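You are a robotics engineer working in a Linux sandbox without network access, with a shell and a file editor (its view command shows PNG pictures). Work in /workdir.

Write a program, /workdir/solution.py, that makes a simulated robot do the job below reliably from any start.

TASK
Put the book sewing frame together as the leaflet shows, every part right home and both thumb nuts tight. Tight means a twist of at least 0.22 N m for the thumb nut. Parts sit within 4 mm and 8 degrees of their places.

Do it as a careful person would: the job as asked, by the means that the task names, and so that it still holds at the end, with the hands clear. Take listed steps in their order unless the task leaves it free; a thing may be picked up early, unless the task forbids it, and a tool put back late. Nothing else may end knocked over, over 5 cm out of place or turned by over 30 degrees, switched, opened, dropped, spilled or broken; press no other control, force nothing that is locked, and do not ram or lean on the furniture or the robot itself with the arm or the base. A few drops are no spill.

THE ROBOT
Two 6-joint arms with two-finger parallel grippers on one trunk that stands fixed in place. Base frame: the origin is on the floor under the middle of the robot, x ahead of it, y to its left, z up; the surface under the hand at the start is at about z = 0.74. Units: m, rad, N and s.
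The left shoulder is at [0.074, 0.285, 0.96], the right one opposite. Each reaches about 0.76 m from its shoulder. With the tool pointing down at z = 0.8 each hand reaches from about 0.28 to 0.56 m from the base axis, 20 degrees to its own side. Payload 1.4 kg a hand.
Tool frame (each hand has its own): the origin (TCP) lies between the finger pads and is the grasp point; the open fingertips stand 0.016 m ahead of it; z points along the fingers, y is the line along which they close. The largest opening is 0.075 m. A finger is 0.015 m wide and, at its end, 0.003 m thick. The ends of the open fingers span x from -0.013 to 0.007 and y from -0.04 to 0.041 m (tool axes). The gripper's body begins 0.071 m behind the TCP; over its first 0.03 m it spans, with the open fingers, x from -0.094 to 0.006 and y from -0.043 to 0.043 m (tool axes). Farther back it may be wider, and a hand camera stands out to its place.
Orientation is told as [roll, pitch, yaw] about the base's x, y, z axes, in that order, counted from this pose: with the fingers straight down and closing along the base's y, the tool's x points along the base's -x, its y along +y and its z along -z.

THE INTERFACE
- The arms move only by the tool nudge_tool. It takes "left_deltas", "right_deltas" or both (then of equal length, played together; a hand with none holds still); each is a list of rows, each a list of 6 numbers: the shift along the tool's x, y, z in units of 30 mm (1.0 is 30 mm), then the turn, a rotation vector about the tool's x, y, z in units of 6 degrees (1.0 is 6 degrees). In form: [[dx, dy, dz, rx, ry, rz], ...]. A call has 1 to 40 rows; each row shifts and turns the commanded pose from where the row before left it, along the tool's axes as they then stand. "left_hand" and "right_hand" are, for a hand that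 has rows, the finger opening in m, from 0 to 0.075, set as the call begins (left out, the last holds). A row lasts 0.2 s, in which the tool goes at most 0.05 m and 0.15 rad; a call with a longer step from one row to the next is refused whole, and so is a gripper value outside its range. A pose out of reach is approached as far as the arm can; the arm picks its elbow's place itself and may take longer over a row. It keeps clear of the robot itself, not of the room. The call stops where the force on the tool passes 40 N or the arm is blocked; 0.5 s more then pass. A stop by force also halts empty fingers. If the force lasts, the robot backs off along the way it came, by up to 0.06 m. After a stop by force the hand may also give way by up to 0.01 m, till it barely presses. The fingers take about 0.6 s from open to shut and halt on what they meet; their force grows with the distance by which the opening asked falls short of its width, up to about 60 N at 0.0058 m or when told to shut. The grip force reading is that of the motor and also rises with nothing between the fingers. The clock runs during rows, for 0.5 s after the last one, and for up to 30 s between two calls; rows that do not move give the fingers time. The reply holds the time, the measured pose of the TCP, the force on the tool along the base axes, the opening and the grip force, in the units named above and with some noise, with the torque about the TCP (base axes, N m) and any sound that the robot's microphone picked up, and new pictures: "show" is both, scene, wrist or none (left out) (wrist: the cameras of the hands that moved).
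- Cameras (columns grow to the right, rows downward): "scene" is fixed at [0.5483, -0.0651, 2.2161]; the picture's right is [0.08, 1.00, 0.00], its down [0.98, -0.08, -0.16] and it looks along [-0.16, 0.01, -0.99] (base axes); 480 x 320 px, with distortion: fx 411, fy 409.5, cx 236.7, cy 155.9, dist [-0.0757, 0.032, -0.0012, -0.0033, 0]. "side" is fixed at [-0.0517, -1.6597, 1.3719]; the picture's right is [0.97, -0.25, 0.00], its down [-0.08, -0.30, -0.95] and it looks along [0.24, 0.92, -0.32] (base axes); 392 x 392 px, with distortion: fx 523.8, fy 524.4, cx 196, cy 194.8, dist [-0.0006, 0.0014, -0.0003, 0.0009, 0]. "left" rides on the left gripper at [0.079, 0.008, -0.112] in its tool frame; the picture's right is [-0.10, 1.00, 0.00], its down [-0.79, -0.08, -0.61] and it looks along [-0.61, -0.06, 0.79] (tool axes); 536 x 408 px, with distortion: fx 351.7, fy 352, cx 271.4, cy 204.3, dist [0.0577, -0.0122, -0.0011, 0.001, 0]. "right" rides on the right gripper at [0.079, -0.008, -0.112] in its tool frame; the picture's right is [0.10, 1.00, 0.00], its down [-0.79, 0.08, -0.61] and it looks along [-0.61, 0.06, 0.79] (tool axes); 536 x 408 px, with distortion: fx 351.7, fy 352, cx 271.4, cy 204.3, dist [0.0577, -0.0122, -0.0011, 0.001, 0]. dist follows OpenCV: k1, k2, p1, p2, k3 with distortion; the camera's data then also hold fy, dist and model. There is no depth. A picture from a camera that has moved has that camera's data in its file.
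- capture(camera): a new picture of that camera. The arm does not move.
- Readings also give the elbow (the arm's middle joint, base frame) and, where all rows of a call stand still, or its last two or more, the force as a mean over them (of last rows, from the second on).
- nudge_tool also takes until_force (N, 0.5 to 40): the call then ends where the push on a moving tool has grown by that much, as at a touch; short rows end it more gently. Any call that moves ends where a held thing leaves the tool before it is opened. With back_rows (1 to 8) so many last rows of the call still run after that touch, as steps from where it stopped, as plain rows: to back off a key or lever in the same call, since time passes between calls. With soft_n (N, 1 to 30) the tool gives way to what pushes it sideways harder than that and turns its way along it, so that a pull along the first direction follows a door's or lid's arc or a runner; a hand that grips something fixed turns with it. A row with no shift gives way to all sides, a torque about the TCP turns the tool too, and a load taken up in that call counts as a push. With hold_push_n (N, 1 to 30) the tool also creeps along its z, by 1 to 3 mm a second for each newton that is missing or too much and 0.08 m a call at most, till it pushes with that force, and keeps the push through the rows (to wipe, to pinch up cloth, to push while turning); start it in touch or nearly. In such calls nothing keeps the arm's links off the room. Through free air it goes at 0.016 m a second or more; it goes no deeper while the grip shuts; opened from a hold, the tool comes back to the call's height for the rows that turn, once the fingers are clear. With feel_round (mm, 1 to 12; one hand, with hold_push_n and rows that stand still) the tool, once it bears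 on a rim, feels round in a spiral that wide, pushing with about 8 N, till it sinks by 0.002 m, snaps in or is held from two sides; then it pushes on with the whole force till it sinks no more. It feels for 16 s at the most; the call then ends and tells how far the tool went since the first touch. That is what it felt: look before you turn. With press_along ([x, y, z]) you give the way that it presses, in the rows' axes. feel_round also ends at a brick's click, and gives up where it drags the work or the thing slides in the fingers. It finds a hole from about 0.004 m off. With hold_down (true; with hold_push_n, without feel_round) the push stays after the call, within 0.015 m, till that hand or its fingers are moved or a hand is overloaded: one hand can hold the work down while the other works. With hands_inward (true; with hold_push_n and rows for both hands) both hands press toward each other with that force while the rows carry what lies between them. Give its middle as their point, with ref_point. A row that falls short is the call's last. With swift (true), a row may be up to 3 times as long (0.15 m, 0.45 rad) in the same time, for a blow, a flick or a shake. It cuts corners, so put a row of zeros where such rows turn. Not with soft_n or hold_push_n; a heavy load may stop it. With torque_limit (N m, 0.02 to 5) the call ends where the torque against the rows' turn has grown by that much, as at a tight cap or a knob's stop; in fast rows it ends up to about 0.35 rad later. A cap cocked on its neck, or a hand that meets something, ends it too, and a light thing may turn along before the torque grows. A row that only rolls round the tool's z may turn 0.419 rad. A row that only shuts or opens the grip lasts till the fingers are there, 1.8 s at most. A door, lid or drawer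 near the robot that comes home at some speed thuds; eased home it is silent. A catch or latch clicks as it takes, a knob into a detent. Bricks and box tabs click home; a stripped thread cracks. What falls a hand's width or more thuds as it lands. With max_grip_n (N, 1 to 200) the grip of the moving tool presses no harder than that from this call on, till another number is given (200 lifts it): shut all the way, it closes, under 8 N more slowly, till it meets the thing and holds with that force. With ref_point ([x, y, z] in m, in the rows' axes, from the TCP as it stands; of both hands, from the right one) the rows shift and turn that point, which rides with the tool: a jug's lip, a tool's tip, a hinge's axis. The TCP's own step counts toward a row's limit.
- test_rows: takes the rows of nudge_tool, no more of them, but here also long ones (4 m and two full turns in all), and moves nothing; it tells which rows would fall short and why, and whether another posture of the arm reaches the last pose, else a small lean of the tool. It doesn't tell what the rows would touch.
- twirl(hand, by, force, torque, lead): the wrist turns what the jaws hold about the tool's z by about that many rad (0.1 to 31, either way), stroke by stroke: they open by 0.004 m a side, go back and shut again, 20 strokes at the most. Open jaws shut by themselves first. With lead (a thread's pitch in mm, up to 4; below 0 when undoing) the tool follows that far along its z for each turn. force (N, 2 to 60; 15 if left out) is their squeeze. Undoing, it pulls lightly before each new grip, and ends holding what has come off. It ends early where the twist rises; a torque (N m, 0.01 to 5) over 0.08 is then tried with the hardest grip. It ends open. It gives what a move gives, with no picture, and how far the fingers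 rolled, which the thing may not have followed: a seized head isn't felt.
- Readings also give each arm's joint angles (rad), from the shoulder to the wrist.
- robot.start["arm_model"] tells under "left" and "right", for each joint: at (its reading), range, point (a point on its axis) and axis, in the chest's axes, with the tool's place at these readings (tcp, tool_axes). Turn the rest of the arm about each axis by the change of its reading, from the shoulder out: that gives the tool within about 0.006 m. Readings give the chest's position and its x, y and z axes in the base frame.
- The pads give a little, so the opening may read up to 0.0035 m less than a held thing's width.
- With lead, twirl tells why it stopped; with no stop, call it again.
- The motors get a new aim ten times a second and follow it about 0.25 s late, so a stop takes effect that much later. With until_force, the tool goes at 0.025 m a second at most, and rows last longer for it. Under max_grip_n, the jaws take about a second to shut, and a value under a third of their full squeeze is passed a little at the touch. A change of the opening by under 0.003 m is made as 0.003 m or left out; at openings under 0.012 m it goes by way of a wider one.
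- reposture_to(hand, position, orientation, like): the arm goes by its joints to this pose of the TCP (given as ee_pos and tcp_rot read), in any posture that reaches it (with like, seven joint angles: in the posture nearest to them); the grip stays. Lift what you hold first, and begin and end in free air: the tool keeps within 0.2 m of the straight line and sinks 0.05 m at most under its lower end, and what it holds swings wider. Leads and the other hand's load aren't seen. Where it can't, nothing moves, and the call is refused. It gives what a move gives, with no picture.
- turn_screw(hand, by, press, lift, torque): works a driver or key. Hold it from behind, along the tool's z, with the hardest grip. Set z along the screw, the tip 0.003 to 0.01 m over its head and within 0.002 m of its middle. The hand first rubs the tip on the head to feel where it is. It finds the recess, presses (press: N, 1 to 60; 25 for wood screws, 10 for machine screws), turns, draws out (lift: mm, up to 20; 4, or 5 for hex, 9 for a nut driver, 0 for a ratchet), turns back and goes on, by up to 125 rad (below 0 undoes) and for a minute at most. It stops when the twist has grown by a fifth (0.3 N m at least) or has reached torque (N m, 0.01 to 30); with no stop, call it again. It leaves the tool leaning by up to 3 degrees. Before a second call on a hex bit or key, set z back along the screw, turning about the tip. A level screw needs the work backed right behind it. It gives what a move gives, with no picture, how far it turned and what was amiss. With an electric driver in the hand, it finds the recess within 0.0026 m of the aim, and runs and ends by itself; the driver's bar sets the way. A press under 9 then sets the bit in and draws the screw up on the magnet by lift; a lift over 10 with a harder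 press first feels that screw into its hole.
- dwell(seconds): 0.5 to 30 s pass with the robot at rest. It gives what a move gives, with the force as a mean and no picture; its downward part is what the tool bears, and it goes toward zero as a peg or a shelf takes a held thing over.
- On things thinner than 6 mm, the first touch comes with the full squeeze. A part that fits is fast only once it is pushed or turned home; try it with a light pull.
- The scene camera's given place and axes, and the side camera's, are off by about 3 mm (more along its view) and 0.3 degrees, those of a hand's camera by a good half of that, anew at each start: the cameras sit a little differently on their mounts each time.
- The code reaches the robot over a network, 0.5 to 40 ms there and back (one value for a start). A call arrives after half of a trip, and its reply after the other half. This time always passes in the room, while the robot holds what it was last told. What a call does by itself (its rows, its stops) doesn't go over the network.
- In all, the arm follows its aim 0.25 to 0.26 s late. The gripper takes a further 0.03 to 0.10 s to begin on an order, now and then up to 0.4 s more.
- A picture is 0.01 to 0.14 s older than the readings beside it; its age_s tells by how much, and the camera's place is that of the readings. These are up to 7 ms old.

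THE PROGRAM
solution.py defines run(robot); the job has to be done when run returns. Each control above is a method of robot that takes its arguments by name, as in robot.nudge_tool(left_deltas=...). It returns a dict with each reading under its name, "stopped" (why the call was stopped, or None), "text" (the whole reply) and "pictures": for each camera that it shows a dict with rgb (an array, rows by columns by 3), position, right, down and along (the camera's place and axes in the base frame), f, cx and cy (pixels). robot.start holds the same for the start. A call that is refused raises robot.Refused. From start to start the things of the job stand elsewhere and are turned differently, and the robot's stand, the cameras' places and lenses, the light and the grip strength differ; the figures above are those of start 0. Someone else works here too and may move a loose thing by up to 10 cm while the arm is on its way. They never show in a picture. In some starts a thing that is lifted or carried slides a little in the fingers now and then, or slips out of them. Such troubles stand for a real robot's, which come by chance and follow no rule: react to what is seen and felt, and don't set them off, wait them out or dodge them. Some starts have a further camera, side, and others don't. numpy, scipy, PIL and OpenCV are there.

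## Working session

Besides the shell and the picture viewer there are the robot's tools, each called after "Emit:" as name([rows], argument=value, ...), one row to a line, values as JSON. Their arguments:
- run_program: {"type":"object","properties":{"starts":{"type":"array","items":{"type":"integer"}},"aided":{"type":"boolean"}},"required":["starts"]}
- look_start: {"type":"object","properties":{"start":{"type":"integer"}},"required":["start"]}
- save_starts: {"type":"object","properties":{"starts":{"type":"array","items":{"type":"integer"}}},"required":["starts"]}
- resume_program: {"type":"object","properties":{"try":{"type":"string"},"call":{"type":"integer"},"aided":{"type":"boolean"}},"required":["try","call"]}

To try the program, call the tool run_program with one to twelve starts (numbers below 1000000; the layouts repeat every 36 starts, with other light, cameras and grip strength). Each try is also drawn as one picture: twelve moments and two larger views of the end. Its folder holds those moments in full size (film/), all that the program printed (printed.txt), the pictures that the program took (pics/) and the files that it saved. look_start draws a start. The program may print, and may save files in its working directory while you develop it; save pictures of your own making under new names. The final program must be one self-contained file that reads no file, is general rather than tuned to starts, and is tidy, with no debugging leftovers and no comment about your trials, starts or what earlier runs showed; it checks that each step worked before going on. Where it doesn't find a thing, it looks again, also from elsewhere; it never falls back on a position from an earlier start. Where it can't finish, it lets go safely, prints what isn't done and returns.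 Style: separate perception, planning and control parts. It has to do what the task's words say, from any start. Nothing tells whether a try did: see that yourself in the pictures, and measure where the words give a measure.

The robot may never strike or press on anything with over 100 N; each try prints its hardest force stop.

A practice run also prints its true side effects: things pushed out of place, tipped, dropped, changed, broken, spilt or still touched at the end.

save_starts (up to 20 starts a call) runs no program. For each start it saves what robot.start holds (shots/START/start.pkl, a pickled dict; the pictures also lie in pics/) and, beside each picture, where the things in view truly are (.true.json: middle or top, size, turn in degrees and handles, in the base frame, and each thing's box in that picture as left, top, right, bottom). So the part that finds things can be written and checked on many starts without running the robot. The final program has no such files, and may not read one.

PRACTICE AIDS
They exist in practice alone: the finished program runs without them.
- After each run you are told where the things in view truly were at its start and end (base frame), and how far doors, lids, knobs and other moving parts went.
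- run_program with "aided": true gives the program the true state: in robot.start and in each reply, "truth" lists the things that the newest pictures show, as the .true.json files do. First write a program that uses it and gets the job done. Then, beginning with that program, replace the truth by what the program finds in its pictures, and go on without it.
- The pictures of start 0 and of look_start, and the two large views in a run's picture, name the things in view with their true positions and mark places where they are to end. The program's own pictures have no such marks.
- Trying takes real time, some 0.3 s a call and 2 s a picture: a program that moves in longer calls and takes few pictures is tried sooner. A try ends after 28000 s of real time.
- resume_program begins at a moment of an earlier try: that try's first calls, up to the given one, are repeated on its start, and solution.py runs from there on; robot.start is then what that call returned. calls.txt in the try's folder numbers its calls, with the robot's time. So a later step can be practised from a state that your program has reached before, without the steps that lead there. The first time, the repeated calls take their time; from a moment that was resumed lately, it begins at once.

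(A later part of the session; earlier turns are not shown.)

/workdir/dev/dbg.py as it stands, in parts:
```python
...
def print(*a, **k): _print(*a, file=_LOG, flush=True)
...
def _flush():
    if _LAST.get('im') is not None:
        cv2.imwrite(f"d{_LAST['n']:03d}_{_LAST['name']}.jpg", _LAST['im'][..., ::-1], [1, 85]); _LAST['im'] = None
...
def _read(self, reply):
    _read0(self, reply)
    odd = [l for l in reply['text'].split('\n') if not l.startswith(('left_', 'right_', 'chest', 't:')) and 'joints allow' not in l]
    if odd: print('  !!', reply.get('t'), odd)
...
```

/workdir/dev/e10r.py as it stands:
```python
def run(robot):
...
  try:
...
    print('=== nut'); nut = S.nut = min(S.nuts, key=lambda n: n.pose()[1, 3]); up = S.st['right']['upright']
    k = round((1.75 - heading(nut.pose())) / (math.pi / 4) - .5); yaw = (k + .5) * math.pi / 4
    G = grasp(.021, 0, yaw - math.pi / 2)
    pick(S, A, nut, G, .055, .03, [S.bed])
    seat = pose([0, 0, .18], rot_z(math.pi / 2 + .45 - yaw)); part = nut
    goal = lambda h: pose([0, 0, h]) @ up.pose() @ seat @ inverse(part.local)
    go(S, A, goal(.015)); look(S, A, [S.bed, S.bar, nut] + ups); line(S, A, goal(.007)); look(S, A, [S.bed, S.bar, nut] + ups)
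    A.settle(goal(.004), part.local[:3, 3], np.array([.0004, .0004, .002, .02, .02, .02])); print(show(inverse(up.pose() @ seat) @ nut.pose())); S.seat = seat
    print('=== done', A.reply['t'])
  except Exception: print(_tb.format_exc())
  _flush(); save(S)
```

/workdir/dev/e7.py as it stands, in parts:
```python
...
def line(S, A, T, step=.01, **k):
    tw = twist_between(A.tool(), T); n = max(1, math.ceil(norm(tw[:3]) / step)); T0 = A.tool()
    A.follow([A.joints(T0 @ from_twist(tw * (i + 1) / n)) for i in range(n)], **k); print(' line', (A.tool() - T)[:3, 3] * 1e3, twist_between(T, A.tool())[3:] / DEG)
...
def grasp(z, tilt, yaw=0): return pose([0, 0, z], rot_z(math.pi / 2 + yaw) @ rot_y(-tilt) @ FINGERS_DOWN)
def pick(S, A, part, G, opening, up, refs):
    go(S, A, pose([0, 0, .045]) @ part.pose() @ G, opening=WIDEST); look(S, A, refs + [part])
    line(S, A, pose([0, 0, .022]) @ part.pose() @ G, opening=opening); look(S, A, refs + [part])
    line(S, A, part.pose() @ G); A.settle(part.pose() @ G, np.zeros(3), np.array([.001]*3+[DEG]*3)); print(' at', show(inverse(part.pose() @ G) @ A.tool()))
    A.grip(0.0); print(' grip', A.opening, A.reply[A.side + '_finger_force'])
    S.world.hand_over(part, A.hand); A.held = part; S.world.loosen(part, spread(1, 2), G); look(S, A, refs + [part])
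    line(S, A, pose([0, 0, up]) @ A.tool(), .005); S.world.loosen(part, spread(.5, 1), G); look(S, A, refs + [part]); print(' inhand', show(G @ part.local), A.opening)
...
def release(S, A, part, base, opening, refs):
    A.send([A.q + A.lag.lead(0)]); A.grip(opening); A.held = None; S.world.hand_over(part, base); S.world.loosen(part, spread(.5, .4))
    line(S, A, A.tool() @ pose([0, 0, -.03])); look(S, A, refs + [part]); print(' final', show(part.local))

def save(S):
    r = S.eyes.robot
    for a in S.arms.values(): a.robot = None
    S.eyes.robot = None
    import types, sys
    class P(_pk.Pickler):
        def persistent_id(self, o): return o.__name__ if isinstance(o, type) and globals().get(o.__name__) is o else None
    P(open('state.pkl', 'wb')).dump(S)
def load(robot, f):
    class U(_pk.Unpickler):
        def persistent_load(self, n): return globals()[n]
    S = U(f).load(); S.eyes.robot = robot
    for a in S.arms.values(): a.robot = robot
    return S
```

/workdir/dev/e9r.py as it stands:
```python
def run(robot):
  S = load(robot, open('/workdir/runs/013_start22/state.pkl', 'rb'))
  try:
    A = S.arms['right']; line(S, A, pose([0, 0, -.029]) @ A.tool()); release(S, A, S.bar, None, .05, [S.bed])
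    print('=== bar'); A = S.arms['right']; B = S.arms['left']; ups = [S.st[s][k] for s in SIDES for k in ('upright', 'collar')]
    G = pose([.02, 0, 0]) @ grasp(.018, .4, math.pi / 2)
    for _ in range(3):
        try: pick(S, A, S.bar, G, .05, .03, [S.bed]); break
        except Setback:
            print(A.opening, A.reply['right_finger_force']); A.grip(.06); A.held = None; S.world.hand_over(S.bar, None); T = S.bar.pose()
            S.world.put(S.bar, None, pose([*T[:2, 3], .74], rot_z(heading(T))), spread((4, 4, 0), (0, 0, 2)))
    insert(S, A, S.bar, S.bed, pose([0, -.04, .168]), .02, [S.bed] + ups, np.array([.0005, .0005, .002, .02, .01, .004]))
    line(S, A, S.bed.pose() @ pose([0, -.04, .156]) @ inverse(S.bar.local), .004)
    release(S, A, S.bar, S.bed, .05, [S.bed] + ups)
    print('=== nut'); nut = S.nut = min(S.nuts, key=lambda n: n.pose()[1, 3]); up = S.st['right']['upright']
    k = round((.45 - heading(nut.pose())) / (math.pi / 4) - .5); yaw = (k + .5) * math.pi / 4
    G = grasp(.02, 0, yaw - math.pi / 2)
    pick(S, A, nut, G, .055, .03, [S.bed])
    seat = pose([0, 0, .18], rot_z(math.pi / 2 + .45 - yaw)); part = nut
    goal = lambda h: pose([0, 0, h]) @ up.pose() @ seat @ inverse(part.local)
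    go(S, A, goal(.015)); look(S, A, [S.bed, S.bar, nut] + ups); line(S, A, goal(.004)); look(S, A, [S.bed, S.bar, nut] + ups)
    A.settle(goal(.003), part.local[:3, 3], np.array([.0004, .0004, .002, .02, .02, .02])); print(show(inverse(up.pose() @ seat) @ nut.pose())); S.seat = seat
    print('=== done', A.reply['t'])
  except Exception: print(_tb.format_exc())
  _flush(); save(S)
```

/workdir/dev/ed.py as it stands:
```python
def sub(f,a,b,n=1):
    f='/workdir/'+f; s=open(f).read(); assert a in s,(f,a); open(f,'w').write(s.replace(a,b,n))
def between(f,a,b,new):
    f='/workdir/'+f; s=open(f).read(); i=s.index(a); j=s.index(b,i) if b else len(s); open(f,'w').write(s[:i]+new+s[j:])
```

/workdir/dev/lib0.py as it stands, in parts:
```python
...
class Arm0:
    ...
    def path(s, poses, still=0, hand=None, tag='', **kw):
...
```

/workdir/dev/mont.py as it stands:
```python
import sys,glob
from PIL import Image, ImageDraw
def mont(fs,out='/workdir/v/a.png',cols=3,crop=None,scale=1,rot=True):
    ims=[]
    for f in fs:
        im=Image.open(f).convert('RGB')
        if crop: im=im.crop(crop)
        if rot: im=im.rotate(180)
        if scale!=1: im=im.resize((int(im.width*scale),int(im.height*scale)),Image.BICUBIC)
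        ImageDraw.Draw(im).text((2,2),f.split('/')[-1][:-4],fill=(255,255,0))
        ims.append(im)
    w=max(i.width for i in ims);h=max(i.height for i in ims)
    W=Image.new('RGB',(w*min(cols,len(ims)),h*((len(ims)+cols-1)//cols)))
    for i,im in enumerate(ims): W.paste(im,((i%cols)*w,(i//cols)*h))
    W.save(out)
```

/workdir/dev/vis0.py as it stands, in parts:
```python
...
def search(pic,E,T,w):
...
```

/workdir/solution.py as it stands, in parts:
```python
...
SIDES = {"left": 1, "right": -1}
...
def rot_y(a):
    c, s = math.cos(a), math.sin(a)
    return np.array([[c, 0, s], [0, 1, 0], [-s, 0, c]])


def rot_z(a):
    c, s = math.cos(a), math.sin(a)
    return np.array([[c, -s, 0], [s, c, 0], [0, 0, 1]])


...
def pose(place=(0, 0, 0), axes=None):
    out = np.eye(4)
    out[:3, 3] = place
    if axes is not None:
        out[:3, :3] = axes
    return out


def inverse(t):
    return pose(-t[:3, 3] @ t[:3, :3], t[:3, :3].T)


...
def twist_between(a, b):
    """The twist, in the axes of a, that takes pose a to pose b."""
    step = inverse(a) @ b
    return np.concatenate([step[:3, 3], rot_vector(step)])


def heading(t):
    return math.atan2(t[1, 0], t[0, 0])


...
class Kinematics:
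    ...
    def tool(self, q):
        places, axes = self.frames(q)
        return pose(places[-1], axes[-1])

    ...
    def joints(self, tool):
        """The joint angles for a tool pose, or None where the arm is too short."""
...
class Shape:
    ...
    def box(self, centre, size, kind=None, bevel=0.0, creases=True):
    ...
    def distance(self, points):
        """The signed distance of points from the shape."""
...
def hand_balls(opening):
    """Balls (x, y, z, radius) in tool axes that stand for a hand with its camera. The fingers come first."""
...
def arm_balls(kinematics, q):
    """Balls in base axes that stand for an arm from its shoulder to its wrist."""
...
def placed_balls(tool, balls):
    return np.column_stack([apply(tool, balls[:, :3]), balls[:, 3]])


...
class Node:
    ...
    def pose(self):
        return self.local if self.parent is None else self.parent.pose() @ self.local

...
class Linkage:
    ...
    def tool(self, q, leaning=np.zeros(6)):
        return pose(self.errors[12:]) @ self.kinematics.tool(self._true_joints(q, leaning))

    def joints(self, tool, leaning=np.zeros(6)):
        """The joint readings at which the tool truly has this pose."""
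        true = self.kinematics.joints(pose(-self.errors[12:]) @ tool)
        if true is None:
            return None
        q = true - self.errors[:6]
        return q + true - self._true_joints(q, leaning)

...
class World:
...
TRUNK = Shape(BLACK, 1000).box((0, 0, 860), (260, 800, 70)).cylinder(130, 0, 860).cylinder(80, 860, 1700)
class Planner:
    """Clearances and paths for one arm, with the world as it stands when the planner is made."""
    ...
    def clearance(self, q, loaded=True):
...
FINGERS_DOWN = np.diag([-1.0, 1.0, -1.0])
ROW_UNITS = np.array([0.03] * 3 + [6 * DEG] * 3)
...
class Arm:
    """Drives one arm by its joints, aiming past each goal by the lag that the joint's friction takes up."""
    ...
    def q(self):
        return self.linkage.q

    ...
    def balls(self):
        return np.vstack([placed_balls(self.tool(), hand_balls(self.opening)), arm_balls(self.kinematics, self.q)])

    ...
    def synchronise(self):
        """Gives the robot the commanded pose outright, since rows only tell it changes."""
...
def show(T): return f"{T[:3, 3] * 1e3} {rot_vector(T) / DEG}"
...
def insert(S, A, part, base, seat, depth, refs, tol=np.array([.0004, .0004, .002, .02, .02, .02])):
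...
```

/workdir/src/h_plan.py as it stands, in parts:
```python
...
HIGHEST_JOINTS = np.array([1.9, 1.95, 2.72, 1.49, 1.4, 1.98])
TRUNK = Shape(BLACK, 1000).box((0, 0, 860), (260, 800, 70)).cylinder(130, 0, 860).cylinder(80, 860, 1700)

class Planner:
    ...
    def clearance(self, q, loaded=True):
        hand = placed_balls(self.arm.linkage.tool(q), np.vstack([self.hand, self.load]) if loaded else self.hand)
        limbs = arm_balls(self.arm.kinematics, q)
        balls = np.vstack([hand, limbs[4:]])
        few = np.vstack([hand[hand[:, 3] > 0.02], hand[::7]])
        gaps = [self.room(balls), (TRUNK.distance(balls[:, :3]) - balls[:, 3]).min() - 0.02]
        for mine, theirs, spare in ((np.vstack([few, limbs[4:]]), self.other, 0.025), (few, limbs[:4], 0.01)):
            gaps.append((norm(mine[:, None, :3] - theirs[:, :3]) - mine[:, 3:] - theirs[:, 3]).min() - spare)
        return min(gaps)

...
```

```bash
cd /workdir; head -2 runs/015_start22/calls.txt; tail -1 runs/015_start22/calls.txt; cat >> dev/dbg.py <<'E'
_LAG = open('lag.txt', 'w')
_send0 = Arm.send
def _send(self, aims, *a, **k):
    q0, a0 = self.q.copy(), self.aim.copy(); r = _send0(self, aims, *a, **k)
    if r:
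        prev = aims[-2] if len(aims) > 1 else a0
        _print(self.side, self.held.name if self.held else '-', len(aims), *np.round(np.concatenate([q0, a0, prev, self.aim, self.q]), 5), file=_LAG, flush=True)
    return r
Arm.send = _send
E
python - <<'E'
s=open('dev/e9r.py').read()
s='''def run(robot):
  S = load(robot, open('/workdir/runs/015_start22/state.pkl', 'rb'))
  try:
    A = S.arms['right']; ups = [S.st[s][k] for s in SIDES for k in ('upright', 'collar')]
'''+s[s.index("    print('=== nut')"):].replace("round((.45 - heading","round((1.75 - heading").replace("G = grasp(.02, 0,","G = grasp(.021, 0,").replace("goal(.004)","goal(.007)").replace("goal(.003)","goal(.004)")
open('dev/e10r.py','w').write(s)
E
cat src/[a-k]_*.py dev/dbg.py dev/e7.py dev/e10r.py > solution.py
```

```text
1 0.9 s reposture_to
2 1.6 s reposture_to
173 192.3 s capture
```

Emit:
resume_program(try="015_start22", call=173)

```text
start 22: the program ran to its end; ended at 195 s after 1 calls; force stops 0; side effects: none; picture: runs/016_start22/film.png
truly, at the start (base frame, m): frame bed middle [0.459, 0.021, 0.753], turned -88.0 degrees; tape anchor middle [0.382, 0.305, 0.773], turned -81.0 degrees; tape hanger middle [0.203, 0.279, 0.747], turned 3.0 degrees; tape anchor middle [0.392, 0.245, 0.773], turned -81.0 degrees; tape hanger middle [0.258, 0.419, 0.747], turned 156.0 degrees; tape anchor middle [0.335, -0.265, 0.773], turned -90.0 degrees; tape hanger middle [0.205, -0.215, 0.747], turned -16.0 degrees; tape anchor middle [0.335, -0.205, 0.773], turned -90.0 degrees; tape hanger middle [0.332, -0.421, 0.747], turned -107.0 degrees; upright middle [0.446, 0.378, 0.84], turned -81.0 degrees; height collar middle [0.374, 0.366, 0.778], turned -81.0 degrees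; upright middle [0.41, -0.327, 0.84], turned -90.0 degrees; height collar middle [0.337, -0.327, 0.778], turned -90.0 degrees; crossbar middle [0.29, 0.061, 0.748], turned -98.0 degrees; thumb nut middle [0.216, 0.186, 0.749], turned -15.0 degrees; thumb nut middle [0.216, -0.103, 0.749], turned 71.0 degrees
truly, at the end (base frame, m): frame bed middle [0.459, 0.021, 0.753], turned -88.0 degrees; tape anchor middle [0.382, 0.305, 0.773], turned -81.0 degrees; tape hanger middle [0.203, 0.279, 0.747], turned 3.0 degrees; tape anchor middle [0.392, 0.245, 0.773], turned -81.0 degrees; tape hanger middle [0.258, 0.419, 0.747], turned 156.0 degrees; tape anchor middle [0.335, -0.265, 0.773], turned -90.0 degrees; tape hanger middle [0.205, -0.215, 0.747], turned -16.0 degrees; tape anchor middle [0.335, -0.205, 0.773], turned -90.0 degrees; tape hanger middle [0.332, -0.421, 0.747], turned -107.0 degrees; upright middle [0.413, 0.151, 0.838], turned -88.0 degrees; height collar middle [0.414, 0.151, 0.886], turned -88.0 degrees; upright middle [0.424, -0.113, 0.838], turned -88.0 degrees; crossbar middle [0.42, 0.019, 0.904], turned -88.0 degrees; thumb nut middle [0.216, 0.186, 0.749], turned -15.0 degrees; thumb nut middle [0.216, -0.103, 0.749], turned 71.0 degrees; parts stand middle [0.419, 0.311, 0.754], turned -81.0 degrees
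```

```bash
cd /workdir; grep -v -E '^    p.*(bed|collar)|~~|\^\^' runs/016_start22/log.txt | cut -c1-140 | uniq | tail -32; tail -1 runs/016_start22/calls.txt
```

```text
=== nut
  !! 195.3 ['stops so far: 1', "stopped in row 12 (right hand): the arm was blocked (arm near the robot's body); the commanded pose is now t
Traceback (most recent call last):
  File "solution.py", line 1242, in run
  File "solution.py", line 1198, in pick
    go(S, A, pose([0, 0, .045]) @ part.pose() @ G, opening=WIDEST); look(S, A, refs + [part])
  File "solution.py", line 1191, in go
    t = _tm.time(); way = pl.route(A.q, q); A.travel(way, **k); print('go', len(way), round(_tm.time() - t, 1), show(inverse(T) @ A.tool()))
  File "solution.py", line 1088, in travel
    self.follow(path[:-1] + [last + (way[-1] - last) * t for t in (0.6, 0.9, 1)], still=2, **options)
  File "solution.py", line 1074, in follow
    raise Setback(f"the {self.side} arm stopped: {self.reply['stopped'] or 'out of reach'}")
<run_path>.Setback: the right arm stopped: stopped in row 12 (right hand): the arm was blocked (arm near the robot's body); the commanded po

174 195.3 s nudge_tool
```

```bash
cd /workdir; cat > dev/t1.py <<'E'
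import sys,os
os.chdir('/workdir/v')
exec(open('/workdir/solution.py').read()); print=_print
S=load(None,open('/workdir/runs/016_start22/state.pkl','rb'))
A=S.arms['right']; print(A.reply['text']); print({k:v for k,v in A.reply.items() if k not in('text','pictures') and not k.startswith(('left','right_'))})
P=Planner(S,A); print(P.clearance(A.q), show(A.tool()), A.linkage.errors*1e3)
B=np.vstack([placed_balls(A.kinematics.tool(A.q),hand_balls(.075)),arm_balls(A.kinematics,A.q)[4:]]); d=TRUNK.distance(B[:,:3])-B[:,3]; k=np.argsort(d)[:4]; print(B[k]*1e3,d[k]*1e3)
E
python dev/t1.py; ls runs/016_start22/film | tail -3
```

```text
t: 195.3
left_ee_pos: [0.2956, 0.3491, 0.9493]
left_tcp_rot: [-0.012, 0.023, -0.108]
left_force: [-0.1, 0.7, 0.2]
left_torque: [0.03, 0.01, 0.0]
left_width: 0.0498
left_finger_force: 0.0
left_joint angles: [-0.161, 0.072, 0.0, 1.878, 1.216, 1.566, -0.269]
left_elbow: [0.098, 0.3059, 1.223]
right_ee_pos: [0.2337, -0.0681, 0.8283]
right_tcp_rot: [-0.038, -0.08, 1.66]
right_force: [-1.2, 0.7, 0.3]
right_torque: [0.0, 0.01, -0.02]
right_width: 0.0745
right_finger_force: 0.0
right_joint angles: [1.009, 0.284, 0.0, 2.124, 0.644, 1.553, -0.648]
right_elbow: [0.11, -0.2199, 1.213]
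right joints allow a turn about the tool's z of: [2.793, -1.396]
chest position: [-0.0, -0.0001, 0.96]
chest axes: [[1.0, 0.0, 0.0], [0.0, 1.0, 0.0], [0.0, 0.0, 1.0]]
stops so far: 1
stopped in row 12 (right hand): the arm was blocked (arm near the robot's body); the commanded pose is now the measured one
{'stopped': "stopped in row 12 (right hand): the arm was blocked (arm near the robot's body); the commanded pose is now the measured one", 't': 195.3, "right joints allow a turn about the tool's z of": [2.793, -1.396], 'chest position': [-0.0, -0.0001, 0.96], 'chest axes': [[1.0, 0.0, 0.0], [0.0, 1.0, 0.0], [0.0, 0.0, 1.0]], 'stops so far': 1, 'stopped in row 12 (right hand)': "the arm was blocked (arm near the robot's body); the commanded pose is now the measured one"}
0.01837975679274358 [234.2 -79.  827.4] [-129.3  121.8    5.5] [-14.7  -9.1   8.1  29.5 -34.6  13.3  13.1  -1.2  19.6   8.2   2.5   1.1   7.6  -2.7   0. ]
[[174.7   2.4 912.7  16. ]
 [176.4 -16.4 911.1  16. ]
 [163.4  -6.6 887.5   0. ]
 [178.1 -35.3 909.6  16. ]] [32.  33.1 33.4 34.2]
09_192s.png
10_192s.png
11_195s.png
```

```bash
cd /workdir; cat > dev/e11r.py <<'E'
def run(robot):
    W = World(); A = Arm(robot, W, 'right'); B = Arm(robot, W, 'left')
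    B.command = pose([.25, .55, .97], FINGERS_DOWN); B.synchronise()
    A.command = pose([.35, -.25, .95], FINGERS_DOWN); A.synchronise()
    out = []; rng = np.random.default_rng(0)
    for i in range(140):
        y, z, yaw, tilt = rng.uniform(-.62, .05), rng.uniform(.755, .93), rng.uniform(-2, 2), rng.uniform(-.6, .6)
        if i < 6: y, z, yaw, tilt = -.068, (.828, .76)[i % 2], (1.66, 0, 2.4)[i // 2], 0
        R = rot_z(yaw) @ rot_y(-tilt) @ FINGERS_DOWN
        Ts = [pose([x, y, z], R) for x in np.linspace(.33, .10, 39)]
        c = A.command; rows = []
        for T in Ts: rows.append((twist_between(c, T) / ROW_UNITS).tolist()); c = T
        try: r = robot.test_rows(right_deltas=rows)
        except robot.Refused as e: print('refused', e); continue
        if i < 6: print(r['text'])
        out.append((Ts, r['text']))
    _pk.dump(out, open('t.pkl', 'wb'))
E
cat src/[a-k]_*.py dev/dbg.py dev/e7.py dev/e11r.py > solution.py
```

```text
(no output)
```

Emit:
run_program(starts=[22], aided=true)

```text
start 22: the program ran to its end; ended at 4 s after 142 calls; force stops 0; side effects: none; picture: runs/017_start22/film.png
truly, at the start (base frame, m): frame bed middle [0.459, 0.021, 0.753], turned -88.0 degrees; tape anchor middle [0.382, 0.305, 0.773], turned -81.0 degrees; tape hanger middle [0.203, 0.279, 0.747], turned 3.0 degrees; tape anchor middle [0.392, 0.245, 0.773], turned -81.0 degrees; tape hanger middle [0.258, 0.419, 0.747], turned 156.0 degrees; tape anchor middle [0.335, -0.265, 0.773], turned -90.0 degrees; tape hanger middle [0.205, -0.215, 0.747], turned -16.0 degrees; tape anchor middle [0.335, -0.205, 0.773], turned -90.0 degrees; tape hanger middle [0.332, -0.421, 0.747], turned -107.0 degrees; upright middle [0.446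, 0.378, 0.84], turned -81.0 degrees; height collar middle [0.374, 0.366, 0.778], turned -81.0 degrees; upright middle [0.41, -0.327, 0.84], turned -90.0 degrees; height collar middle [0.337, -0.327, 0.778], turned -90.0 degrees; crossbar middle [0.29, 0.061, 0.748], turned -98.0 degrees; thumb nut middle [0.216, 0.186, 0.749], turned -15.0 degrees; thumb nut middle [0.216, -0.103, 0.749], turned 71.0 degrees
truly, at the end (base frame, m): frame bed middle [0.459, 0.021, 0.753], turned -88.0 degrees; tape anchor middle [0.382, 0.305, 0.773], turned -81.0 degrees; tape hanger middle [0.203, 0.279, 0.747], turned 3.0 degrees; tape anchor middle [0.392, 0.245, 0.773], turned -81.0 degrees; tape hanger middle [0.258, 0.419, 0.747], turned 156.0 degrees; tape anchor middle [0.335, -0.265, 0.773], turned -90.0 degrees; tape hanger middle [0.205, -0.215, 0.747], turned -16.0 degrees; tape anchor middle [0.335, -0.205, 0.773], turned -90.0 degrees; tape hanger middle [0.332, -0.421, 0.747], turned -107.0 degrees; upright middle [0.446, 0.378, 0.84], turned -81.0 degrees; height collar middle [0.374, 0.366, 0.778], turned -81.0 degrees; upright middle [0.41, -0.327, 0.84], turned -90.0 degrees; height collar middle [0.337, -0.327, 0.778], turned -90.0 degrees; crossbar middle [0.29, 0.061, 0.748], turned -98.0 degrees; thumb nut middle [0.216, 0.186, 0.749], turned -15.0 degrees; thumb nut middle [0.216, -0.103, 0.749], turned 71.0 degrees
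```

```bash
cd /workdir; cut -c1-700 runs/017_start22/log.txt | head -20
```

```text
right hand would fall short: row 20, 21, 22, 23, 24, 25, 26, 27, 28, 29, 30, 31, 32, 33, 34, 35, 36, 37, 38, 39 (row 20: the arm would meet the robot's body; short by 0.005 m and 0.0 rad; no clear posture reaches the last pose from here)
right hand would fall short: row 18, 19, 20, 21, 22, 23, 24, 25, 26, 27, 28, 29, 30, 31, 32, 33, 34, 35, 36, 37, 38, 39 (row 18: the arm would meet the robot's body; short by 0.008 m and 0.0 rad; no clear posture reaches the last pose from here)
right hand would fall short: row 28, 29, 30, 31, 32, 33, 34, 35, 36, 37, 38, 39 (row 28: the arm would meet the robot's body; short by 0.006 m and 0.0 rad; no clear posture reaches the last pose from here)
right hand would fall short: row 28, 29, 30, 31, 32, 33, 34, 35, 36, 37, 38, 39 (row 28: the arm would meet the robot's body; short by 0.006 m and 0.0 rad; no clear posture reaches the last pose from here)
right hand would fall short: row 18, 19, 20, 21, 22, 23, 24, 25, 26, 27, 28, 29, 30, 31, 32, 33, 34, 35, 36, 37, 38, 39 (row 18: the arm would meet the robot's body; short by 0.007 m and 0.0 rad; no clear posture reaches the last pose from here)
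right hand would fall short: row 11, 12, 13, 14, 15, 16, 17, 18, 19, 20, 21, 22, 23, 24, 25, 26, 27, 28, 29, 30, 31, 32, 33, 34, 35, 36, 37, 38, 39 (row 11: the arm would meet the robot's body; short by 0.005 m and 0.0 rad; no clear posture reaches the last pose from here)
```

```bash
cd /workdir; cat > dev/t2.py <<'E'
import sys,os,re,collections
os.chdir('/workdir/v')
exec(open('/workdir/solution.py').read()); print=_print
out=_pk.load(open('/workdir/runs/017_start22/t.pkl','rb')); K=Kinematics([.06,-.3,.96]); H=hand_balls(.075)
why=collections.Counter(); R=[]
for Ts,t in out:
    m=re.search(r'\(row (\d+): ([^;]*); short by ([\d.]+)',t)
    why[m.group(2) if m else t[:40]]+=1
    if not m or int(m.group(1))<2 or 'body' not in m.group(2): continue
    T=Ts[int(m.group(1))-1].copy(); T[0,3]+=float(m.group(3)); B=placed_balls(T,H); q=K.joints(T)
    k=(B[:,0]-B[:,3]+np.maximum(0,B[:,2]-B[:,3]-.90)*3).argmin()
    R.append((round(B[k,1]*1e3),round(B[k,2]*1e3),round((B[k,0]-B[k,3])*1e3),(H[k]*1e3).round().astype(int).tolist()))
print(why)
for r in sorted(R,key=lambda r:(r[3][3],r[0])): print(*r,end=' | ')
E
python dev/t2.py; python -c "
import sys,glob; sys.path.insert(0,'dev')
from mont import mont
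mont(sorted(glob.glob('shots/*/pics/000_side.png'))[:3],cols=3,rot=False)"
```

```text
Counter({"the arm would meet the robot's body": 92, 'joint 6 at its end (1 is at the shoulder)': 25, 'every row is in reach': 20, 'joint 4 at its end (1 is at the shoulder)': 3})
-466 899 151 [-6, -62, -56, 0] | -428 911 170 [7, -40, 16, 0] | -418 899 132 [7, -54, -34, 0] | -382 775 162 [7, 40, 16, 0] | -373 894 122 [7, -40, 16, 0] | -365 907 157 [7, -40, 16, 0] | -360 913 160 [-8, 40, 14, 0] | -342 896 137 [-18, -43, 1, 0] | -340 817 164 [7, 40, 16, 0] | -339 841 164 [7, 40, 16, 0] | -337 897 145 [7, -40, 16, 0] | -328 895 146 [7, -62, -56, 0] | -325 884 103 [7, -40, 16, 0] | -304 886 184 [7, -40, 16, 0] | -297 874 116 [7, 40, 16, 0] | -296 896 149 [-8, 40, 14, 0] | -293 898 143 [7, -45, -12, 0] | -290 900 149 [-14, -44, -5, 0] | -286 887 126 [7, -40, 16, 0] | -285 878 146 [7, 40, 16, 0] | -280 910 150 [7, -40, 16, 0] | -277 897 126 [7, -40, 16, 0] | -257 898 140 [-29, 45, -12, 0] | -256 901 149 [7, -58, -45, 0] | -240 898 155 [-5, -49, -23, 0] | -228 845 164 [7, -40, 16, 0] | -224 849 164 [7, 62, -56, 0] | -222 847 176 [7, 40, 16, 0] | -215 897 156 [-7, 58, -45, 0] | -207 893 152 [-61, 58, -45, 0] | -203 797 164 [7, 40, 16, 0] | -197 895 242 [7, 43, 2, 0] | -156 858 162 [7, 40, 16, 0] | -136 898 148 [-48, 58, -45, 0] | -130 867 161 [7, 62, -56, 0] | -129 891 155 [7, 54, -34, 0] | -127 892 162 [7, 49, -23, 0] | -118 895 159 [7, -54, -34, 0] | -118 880 162 [7, -62, -56, 0] | -115 899 156 [7, -58, -45, 0] | -109 844 165 [7, -40, 16, 0] | -108 897 149 [7, -58, -45, 0] | -82 820 165 [7, 40, 16, 0] | -78 854 167 [7, -40, 16, 0] | -70 894 154 [7, 49, -23, 0] | -50 867 161 [7, 62, -56, 0] | -49 900 150 [-61, 58, -45, 0] | -22 900 134 [-61, 58, -45, 0] | 45 892 153 [-40, 49, -23, 0] | -419 877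 162 [-82, -50, -80, 16] | -414 871 163 [-6, 50, -80, 16] | -312 868 162 [-6, 50, -80, 16] | -284 859 162 [-82, 50, -80, 16] | -258 834 163 [-6, -50, -80, 16] | -216 857 165 [-82, 50, -80, 16] | -157 892 159 [-6, -50, -80, 16] | -140 890 146 [-82, 50, -80, 16] | -133 871 163 [-82, 50, -80, 16] | -108 884 164 [-82, 50, -80, 16] | -58 915 149 [-6, 50, -80, 16] | -49 908 124 [-82, 50, -80, 16] | -49 840 165 [-82, 50, -80, 16] | 9 908 147 [-82, 50, -80, 16] | 9 840 162 [-82, 50, -80, 16] | -541 858 125 [85, 0, -120, 24] | -452 830 138 [85, 0, -120, 24] | -442 946 77 [85, 0, -120, 24] | -442 934 130 [85, 0, -120, 24] | -441 836 134 [85, 0, -120, 24] | -411 912 13 [85, 0, -120, 24] | -359 885 92 [85, 0, -120, 24] | -308 937 104 [85, 0, -120, 24] | -272 941 121 [85, 0, -120, 24] | -231 918 143 [85, 0, -120, 24] | -213 876 153 [85, 0, -120, 24] | -212 902 150 [85, 0, -120, 24] | -194 933 77 [85, 0, -120, 24] | -152 926 61 [85, 0, -120, 24] | -129 880 148 [85, 0, -120, 24] | -126 926 40 [85, 0, -120, 24] | -121 854 152 [85, 0, -120, 24] | -103 915 116 [85, 0, -120, 24] | -98 900 91 [85, 0, -120, 24] | -88 850 161 [85, 0, -120, 24] | -68 948 64 [85, 0, -120, 24] | -68 880 64 [85, 0, -120, 24] | -48 873 140 [85, 0, -120, 24] | -41 920 57 [85, 0, -120, 24] | -15 909 145 [85, 0, -120, 24] | 1 882 128 [85, 0, -120, 24] | 47 904 86 [85, 0, -120, 24] | 51 896 69 [85, 0, -120, 24] | 
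```

View /workdir/v/a.png

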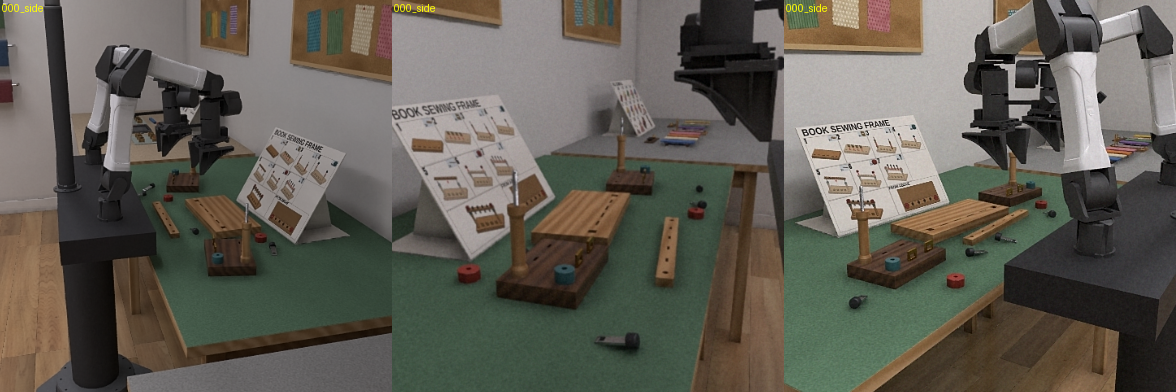

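```bash
cd /workdir; cd dev; python - <<'E'
from ed import *
sub('src/h_plan.py',"box((0, 0, 860), (260, 800, 70))","box((0, 0, 830), (326, 860, 126))")
sub('src/h_plan.py',"- balls[:, 3]).min() - 0.02]","- balls[:, 3]).min() - 0.008]")
sub('dev/e10r.py',"    k = round((1.75 - heading","""    k = round((1. - heading(nut.pose())) / (math.pi / 4) - .5); yaw = (k + .5) * math.pi / 4
    pick(S, A, nut, grasp(.019, -.4, yaw - math.pi / 2), .055, .02, [S.bed])
    line(S, A, pose([.085, .01, 0]) @ A.tool()); line(S, A, pose([0, 0, .7405 - nut.pose()[2, 3]]) @ A.tool()); release(S, A, nut, None, .06, [S.bed])
    k = round((.7 - heading""")
E
cd ..; cat src/[a-k]_*.py dev/dbg.py dev/e7.py dev/e10r.py > solution.py
```

```text
(no output)
```

Emit:
resume_program(try="015_start22", call=173)

```text
start 22: the program ran to its end; ended at 212 s after 17 calls; force stops 0; side effects: frame crossbar is still touched; picture: runs/018_start22/film.png
truly, at the start (base frame, m): frame bed middle [0.459, 0.021, 0.753], turned -88.0 degrees; tape anchor middle [0.382, 0.305, 0.773], turned -81.0 degrees; tape hanger middle [0.203, 0.279, 0.747], turned 3.0 degrees; tape anchor middle [0.392, 0.245, 0.773], turned -81.0 degrees; tape hanger middle [0.258, 0.419, 0.747], turned 156.0 degrees; tape anchor middle [0.335, -0.265, 0.773], turned -90.0 degrees; tape hanger middle [0.205, -0.215, 0.747], turned -16.0 degrees; tape anchor middle [0.335, -0.205, 0.773], turned -90.0 degrees; tape hanger middle [0.332, -0.421, 0.747], turned -107.0 degrees; upright middle [0.446, 0.378, 0.84], turned -81.0 degrees; height collar middle [0.374, 0.366, 0.778], turned -81.0 degrees; upright middle [0.41, -0.327, 0.84], turned -90.0 degrees; height collar middle [0.337, -0.327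, 0.778], turned -90.0 degrees; crossbar middle [0.29, 0.061, 0.748], turned -98.0 degrees; thumb nut middle [0.216, 0.186, 0.749], turned -15.0 degrees; thumb nut middle [0.216, -0.103, 0.749], turned 71.0 degrees
truly, at the end (base frame, m): frame bed middle [0.461, 0.021, 0.757], turned -88.0 degrees; tape anchor middle [0.382, 0.305, 0.773], turned -81.0 degrees; tape hanger middle [0.203, 0.279, 0.747], turned 3.0 degrees; tape anchor middle [0.392, 0.245, 0.773], turned -81.0 degrees; tape hanger middle [0.258, 0.419, 0.747], turned 156.0 degrees; tape anchor middle [0.335, -0.265, 0.773], turned -90.0 degrees; tape hanger middle [0.205, -0.215, 0.747], turned -16.0 degrees; tape anchor middle [0.335, -0.205, 0.773], turned -90.0 degrees; tape hanger middle [0.332, -0.421, 0.747], turned -107.0 degrees; upright middle [0.428, 0.155, 0.846], turned -87.0 degrees; height collar middle [0.435, 0.159, 0.893], turned -88.0 degrees; upright middle [0.437, -0.108, 0.845], turned -87.0 degrees; height collar middle [0.444, -0.104, 0.893], turned -88.0 degrees; crossbar middle [0.445, 0.028, 0.925], turned -89.0 degrees; thumb nut middle [0.216, 0.186, 0.749], turned -15.0 degrees; thumb nut middle [0.293, -0.086, 0.749], turned 72.0 degrees
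```

```bash
cd /workdir; R=$(ls -d runs/* | tail -1); echo $R; grep -v -E '^    p.*(bed|collar)|~~|\^\^' $R/log.txt | cut -c1-140 | uniq | tail -22; tail -1 $R/calls.txt
```

```text
runs/018_start22
 line [1.3 1.6 1.7] [ 0.  -0.7 -0.1]
    p4 nut True 0.89/51 [-0.2  0.1  1.5] [ 0.7  0.2 -0.8]
 inhand [-0.9 -0.1  2.3] [-0.7 -0.7 -2.1] 0.0344
  !! 206.9 ['the right forearm leant on something, up to 9 N']
 line [-2.   4.2  7.7] [ 0.4 -0.8 -0.7]
  !! 208.5 ['the right forearm leant on something, up to 7 N']
 line [-5.2 -0.8  6.4] [ 1.   0.7 -0.9]
  !! 209.2 ['the right forearm leant on something, up to 7 N']
  !! 210.5 ['the right forearm leant on something, up to 6 N']
 line [-11.5  -8.6  -1.5] [-0.4  3.6 -0.5]
    p5 nut True 0.86/74 [ 0.7 -0.9 -1.7] [ 0.   0.  -0.1]
 final [293.8 -86.3 746.4] [-1.  -1.6 71.9]
Traceback (most recent call last):
  File "solution.py", line 1245, in run
  File "solution.py", line 1198, in pick
    go(S, A, pose([0, 0, .045]) @ part.pose() @ G, opening=WIDEST); look(S, A, refs + [part])
  File "solution.py", line 1191, in go
    t = _tm.time(); way = pl.route(A.q, q); A.travel(way, **k); print('go', len(way), round(_tm.time() - t, 1), show(inverse(T) @ A.tool()))
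  File "solution.py", line 1082, in travel
    for end in way:
TypeError: 'NoneType' object is not iterable

190 212.0 s capture
```

```bash
cd /workdir; cd dev; python - <<'E'
from ed import *
sub('dev/e10r.py',"pose([.085, .01, 0])","pose([.032, 0, 0])")
sub('dev/e10r.py',"round((.7 - heading","round((1.1 - heading")
E
cd ..; cat src/[a-k]_*.py dev/dbg.py dev/e7.py dev/e10r.py > solution.py
```

```text
(no output)
```

Emit:
resume_program(try="015_start22", call=173)

```text
start 22: the program ran to its end; ended at 233 s after 38 calls; force stops 0; side effects: frame nut is still touched; picture: runs/019_start22/film.png
truly, at the start (base frame, m): frame bed middle [0.459, 0.021, 0.753], turned -88.0 degrees; tape anchor middle [0.382, 0.305, 0.773], turned -81.0 degrees; tape hanger middle [0.203, 0.279, 0.747], turned 3.0 degrees; tape anchor middle [0.392, 0.245, 0.773], turned -81.0 degrees; tape hanger middle [0.258, 0.419, 0.747], turned 156.0 degrees; tape anchor middle [0.335, -0.265, 0.773], turned -90.0 degrees; tape hanger middle [0.205, -0.215, 0.747], turned -16.0 degrees; tape anchor middle [0.335, -0.205, 0.773], turned -90.0 degrees; tape hanger middle [0.332, -0.421, 0.747], turned -107.0 degrees; upright middle [0.446, 0.378, 0.84], turned -81.0 degrees; height collar middle [0.374, 0.366, 0.778], turned -81.0 degrees; upright middle [0.41, -0.327, 0.84], turned -90.0 degrees; height collar middle [0.337, -0.327, 0.778], turned -90.0 degrees; crossbar middle [0.29, 0.061, 0.748], turned -98.0 degrees; thumb nut middle [0.216, 0.186, 0.749], turned -15.0 degrees; thumb nut middle [0.216, -0.103, 0.749], turned 71.0 degrees
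truly, at the end (base frame, m): frame bed middle [0.459, 0.021, 0.753], turned -88.0 degrees; tape anchor middle [0.382, 0.305, 0.773], turned -81.0 degrees; tape hanger middle [0.203, 0.279, 0.747], turned 3.0 degrees; tape anchor middle [0.392, 0.245, 0.773], turned -81.0 degrees; tape hanger middle [0.258, 0.419, 0.747], turned 156.0 degrees; tape anchor middle [0.335, -0.265, 0.773], turned -90.0 degrees; tape hanger middle [0.205, -0.215, 0.747], turned -16.0 degrees; tape anchor middle [0.335, -0.205, 0.773], turned -90.0 degrees; tape hanger middle [0.332, -0.421, 0.747], turned -107.0 degrees; upright middle [0.413, 0.151, 0.838], turned -88.0 degrees; height collar middle [0.414, 0.151, 0.886], turned -88.0 degrees; upright middle [0.424, -0.113, 0.838], turned -88.0 degrees; height collar middle [0.425, -0.112, 0.886], turned -88.0 degrees; crossbar middle [0.42, 0.02, 0.904], turned -88.0 degrees; thumb nut middle [0.216, 0.186, 0.749], turned -15.0 degrees; thumb nut middle [0.426, -0.111, 0.938], turned 50.0 degrees
```

```bash
cd /workdir; R=$(ls -d runs/* | tail -1); echo $R; grep -v -E '^    p.*(bed|collar)|~~|\^\^' $R/log.txt | cut -c1-140 | uniq | tail -22; tail -1 $R/calls.txt
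```

```text
runs/019_start22
 final [ 248.4 -101.   743.5] [-0.8 -1.4 69.8]
go 1 1.8 [-2.9 -0.3  0.3] [-0.1 -0.7  0.1]
    p6 nut True 0.89/74 [-2.9  0.4  2.7] [0.7 0.6 0. ]
 line [-0.4 -0.7 -1.4] [-0.4  0.1 -0. ]
    p7 nut True 0.90/74 [-1.   0.9 -0.1] [0.4 0.1 0.1]
 line [-1.4  1.1 -0.3] [ 0.  -0.2 -0.4]
 at [-0.   1.1 -0.1] [-0.  -0.3 -0.3]
 grip 0.0346 56.5
    p8 nut True 0.97/49 [ 0.1  0.7 -1. ] [0.9 0.3 0.3]
 line [-0.1 -0.4  0.1] [-0.   0.1 -0.1]
    p9 nut True 0.99/51 [-0.  -0.1  0. ] [-0.2  0.1  0. ]
 inhand [-0.5  0.1 -1.1] [0.9 0.7 0.1] 0.0346
go 3 5.0 [1.1 1.8 3. ] [-0.1  0.3 -0.6]
    p10 crossbar True 0.92/104 [-0.  -0.1  0.5] [ 0.2 -0.1 -0.1]
    p10 nut True 0.98/51 [-0. -0.  0.] [-0.   0.1  0. ]
    p10 upright False 0.37/19 [-0.  -0.7 -0.1] [-0.3  0.  -0. ]
 line [-0.2 -0.2 -1.8] [ 0.1  0.2 -0.3]
    p11 crossbar True 0.88/99 [0.3 0.4 0.7] [-0. -0. -0.]
    p11 nut True 0.98/50 [ 0.1 -0.1  0.1] [-0.2 -0.3 -0.1]
    p11 upright False 0.28/17 [ 0.  -0.3 -0. ] [-0.1  0.  -0. ]
[-0.1  0.2  4.7] [-0.7  0.2  0.4]
=== done 232.7
211 232.7 s nudge_tool
```

```bash
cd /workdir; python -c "
import sys,glob; sys.path.insert(0,'dev')
from mont import mont
mont([glob.glob(f'runs/019_start22/d{n:03d}_*.jpg')[0] for n in (7,11)],cols=2,crop=(330,20,1000,520),scale=1)"
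```

```text
(no output)
```

View /workdir/v/a.png

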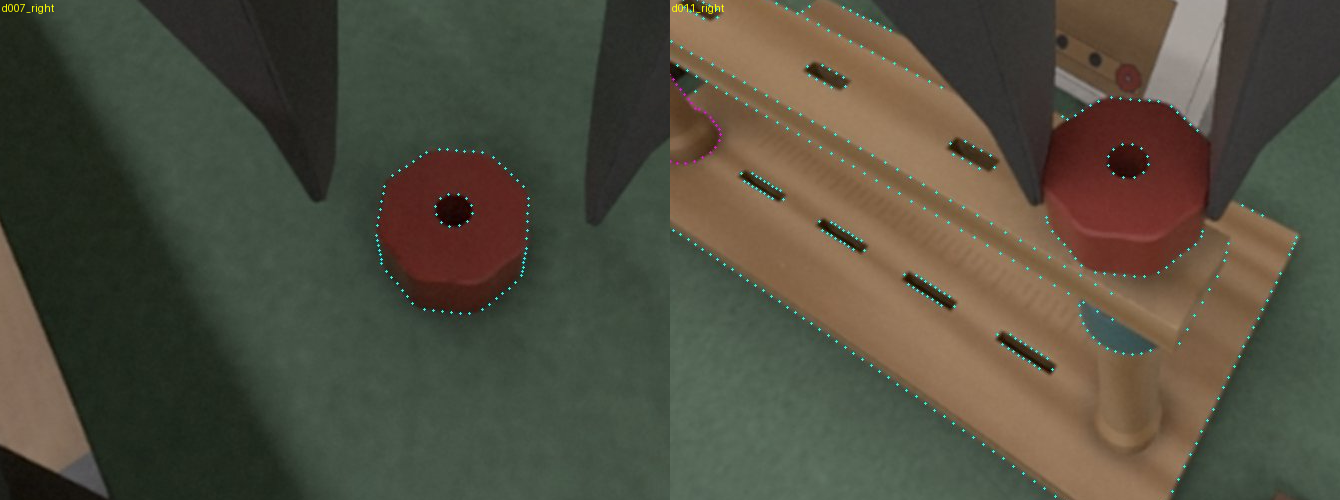

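```bash
cd /workdir; cat > dev/e12r.py <<'E'
def run(robot):
  S = load(robot, open('/workdir/runs/019_start22/state.pkl', 'rb'))
  try:
    A = S.arms['right']; nut = part = S.nut; up = S.st['right']['upright']; seat = S.seat
    def tell(tag):
        r = robot.capture(camera='right'); t = [t for t in r.get('truth', []) if t['name'] == 'thumb nut' and t['centre'][2] > .8]
        print(tag, show(nut.pose()), 'read', A.reply['right_ee_pos'], A.reply['right_tcp_rot'], A.opening, [(x['centre'], x['yaw'], x.get('tilt')) for x in t], A.reply['right_torque'], A.reply['t'])
    goal = lambda h: pose([0, 0, h]) @ up.pose() @ seat @ inverse(part.local)
    tell('start'); print(show(up.pose() @ seat), show(S.bed.pose()), show(S.bar.pose()))
    line(S, A, goal(-.004), .002, learn=False); tell('down')
    A._read(robot.nudge_tool(right_deltas=[[0] * 6] * 3, hold_push_n=5, feel_round=3)); print(A.reply['text'].split('chest axes')[1][60:]); tell('felt')
    for k in range(6):
        A._read(robot.twirl(hand='right', by=6.0, force=20, torque=.3, lead=1.25)); tell('twirl')
    print('=== done', A.reply['t'])
  except Exception: print(_tb.format_exc())
  _flush(); save(S)
E
cat src/[a-k]_*.py dev/dbg.py dev/e7.py dev/e12r.py > solution.py
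```

```text
(no output)
```

Emit:
resume_program(try="019_start22", call=211, aided=true)

```text
start 22: the program ran to its end; ended at 286 s after 17 calls; force stops 0; side effects: none; picture: runs/020_start22/film.png
truly, at the start (base frame, m): frame bed middle [0.459, 0.021, 0.753], turned -88.0 degrees; tape anchor middle [0.382, 0.305, 0.773], turned -81.0 degrees; tape hanger middle [0.203, 0.279, 0.747], turned 3.0 degrees; tape anchor middle [0.392, 0.245, 0.773], turned -81.0 degrees; tape hanger middle [0.258, 0.419, 0.747], turned 156.0 degrees; tape anchor middle [0.335, -0.265, 0.773], turned -90.0 degrees; tape hanger middle [0.205, -0.215, 0.747], turned -16.0 degrees; tape anchor middle [0.335, -0.205, 0.773], turned -90.0 degrees; tape hanger middle [0.332, -0.421, 0.747], turned -107.0 degrees; upright middle [0.446, 0.378, 0.84], turned -81.0 degrees; height collar middle [0.374, 0.366, 0.778], turned -81.0 degrees; upright middle [0.41, -0.327, 0.84], turned -90.0 degrees; height collar middle [0.337, -0.327, 0.778], turned -90.0 degrees; crossbar middle [0.29, 0.061, 0.748], turned -98.0 degrees; thumb nut middle [0.216, 0.186, 0.749], turned -15.0 degrees; thumb nut middle [0.216, -0.103, 0.749], turned 71.0 degrees
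truly, at the end (base frame, m):
```

```bash
cd /workdir; R=$(ls -d runs/* | tail -1); echo $R; grep -v -E '^    p.*(bed|collar)|~~|\^\^' $R/log.txt | cut -c1-400 | uniq | tail -32; tail -1 $R/calls.txt
```

```text
runs/020_start22
start [ 423.5 -113.8  933.8] [-0.7 -0.1 50.4] read [0.4247, -0.1072, 0.9569] [-0.054, -0.054, 0.513] 0.0344 [([0.426, -0.111, 0.938], 50.0, 2)] [0.03, 0.03, 0.04] 232.7
[ 423.7 -113.9  929.1] [ 0.1 -0.1 50. ] [459.7  20.2 740. ] [  0.    0.  -87.9] [420.3  18.7 896.5] [  0.5  -0.4 -88. ]
 line [0.4 0.1 7.5] [ 0.2 -0.8  0.1]
down [ 424.4 -113.6  932.6] [-0.1 -0.9 49.9] read [0.4256, -0.1074, 0.9559] [-0.042, -0.068, 0.503] 0.0344 [([0.427, -0.111, 0.937], 49.0, 2)] [-0.08, 0.06, 0.02] 234.4
  !! 251.7 ['the right tool went since the first touch: [0.0018, -0.0013, -0.0016]']
, 1.0]]
felt [ 426.7 -114.2  930. ] [ 1.1 -4.6 49.4] read [0.427, -0.1088, 0.9537] [-0.025, -0.133, 0.494] 0.034 [([0.428, -0.112, 0.937], 44.0, 7)] [-0.03, 0.04, 0.0] 251.7
  !! 275.3 ['heard: thud', 'fingers rolled: 1.745', 'strokes: 2', 'stopped: the grip shut on nothing']
twirl [ 421.2 -114.4  925.7] [  4.1   0.  -71.7] read [0.4204, -0.11, 0.9496] [0.075, 0.028, -1.621] 0.0004 [] [0.0, 0.01, 0.0] 275.3
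  !! 277.4 ['fingers rolled: 0.0', 'strokes: 0', 'stopped: the jaws are shut, and hold nothing']
twirl [ 421.2 -114.4  925.6] [  4.1   0.  -71.7] read [0.4204, -0.11, 0.9495] [0.075, 0.028, -1.621] 0.0004 [] [-0.01, 0.07, 0.03] 277.4
  !! 279.4 ['fingers rolled: 0.0', 'strokes: 0', 'stopped: the jaws are shut, and hold nothing']
twirl [ 421.2 -114.4  925.6] [  4.1   0.  -71.7] read [0.4204, -0.11, 0.9495] [0.075, 0.028, -1.621] 0.0004 [] [0.01, 0.05, -0.01] 279.4
  !! 281.4 ['fingers rolled: 0.0', 'strokes: 0', 'stopped: the jaws are shut, and hold nothing']
twirl [ 421.3 -114.3  925.5] [  4.1   0.  -71.7] read [0.4204, -0.1099, 0.9494] [0.075, 0.028, -1.621] 0.0004 [] [0.02, 0.03, 0.01] 281.4
  !! 283.5 ['fingers rolled: 0.0', 'strokes: 0', 'stopped: the jaws are shut, and hold nothing']
twirl [ 421.2 -114.4  925.6] [  4.1   0.1 -71.7] read [0.4203, -0.11, 0.9494] [0.073, 0.028, -1.621] 0.0004 [] [0.0, 0.02, -0.02] 283.5
  !! 285.5 ['fingers rolled: 0.0', 'strokes: 0', 'stopped: the jaws are shut, and hold nothing']
twirl [ 421.2 -114.4  925.5] [  4.1   0.1 -71.7] read [0.4203, -0.11, 0.9493] [0.073, 0.028, -1.621] 0.0004 [] [0.01, 0.02, -0.01] 285.5
=== done 285.5
228 285.5 s capture
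```

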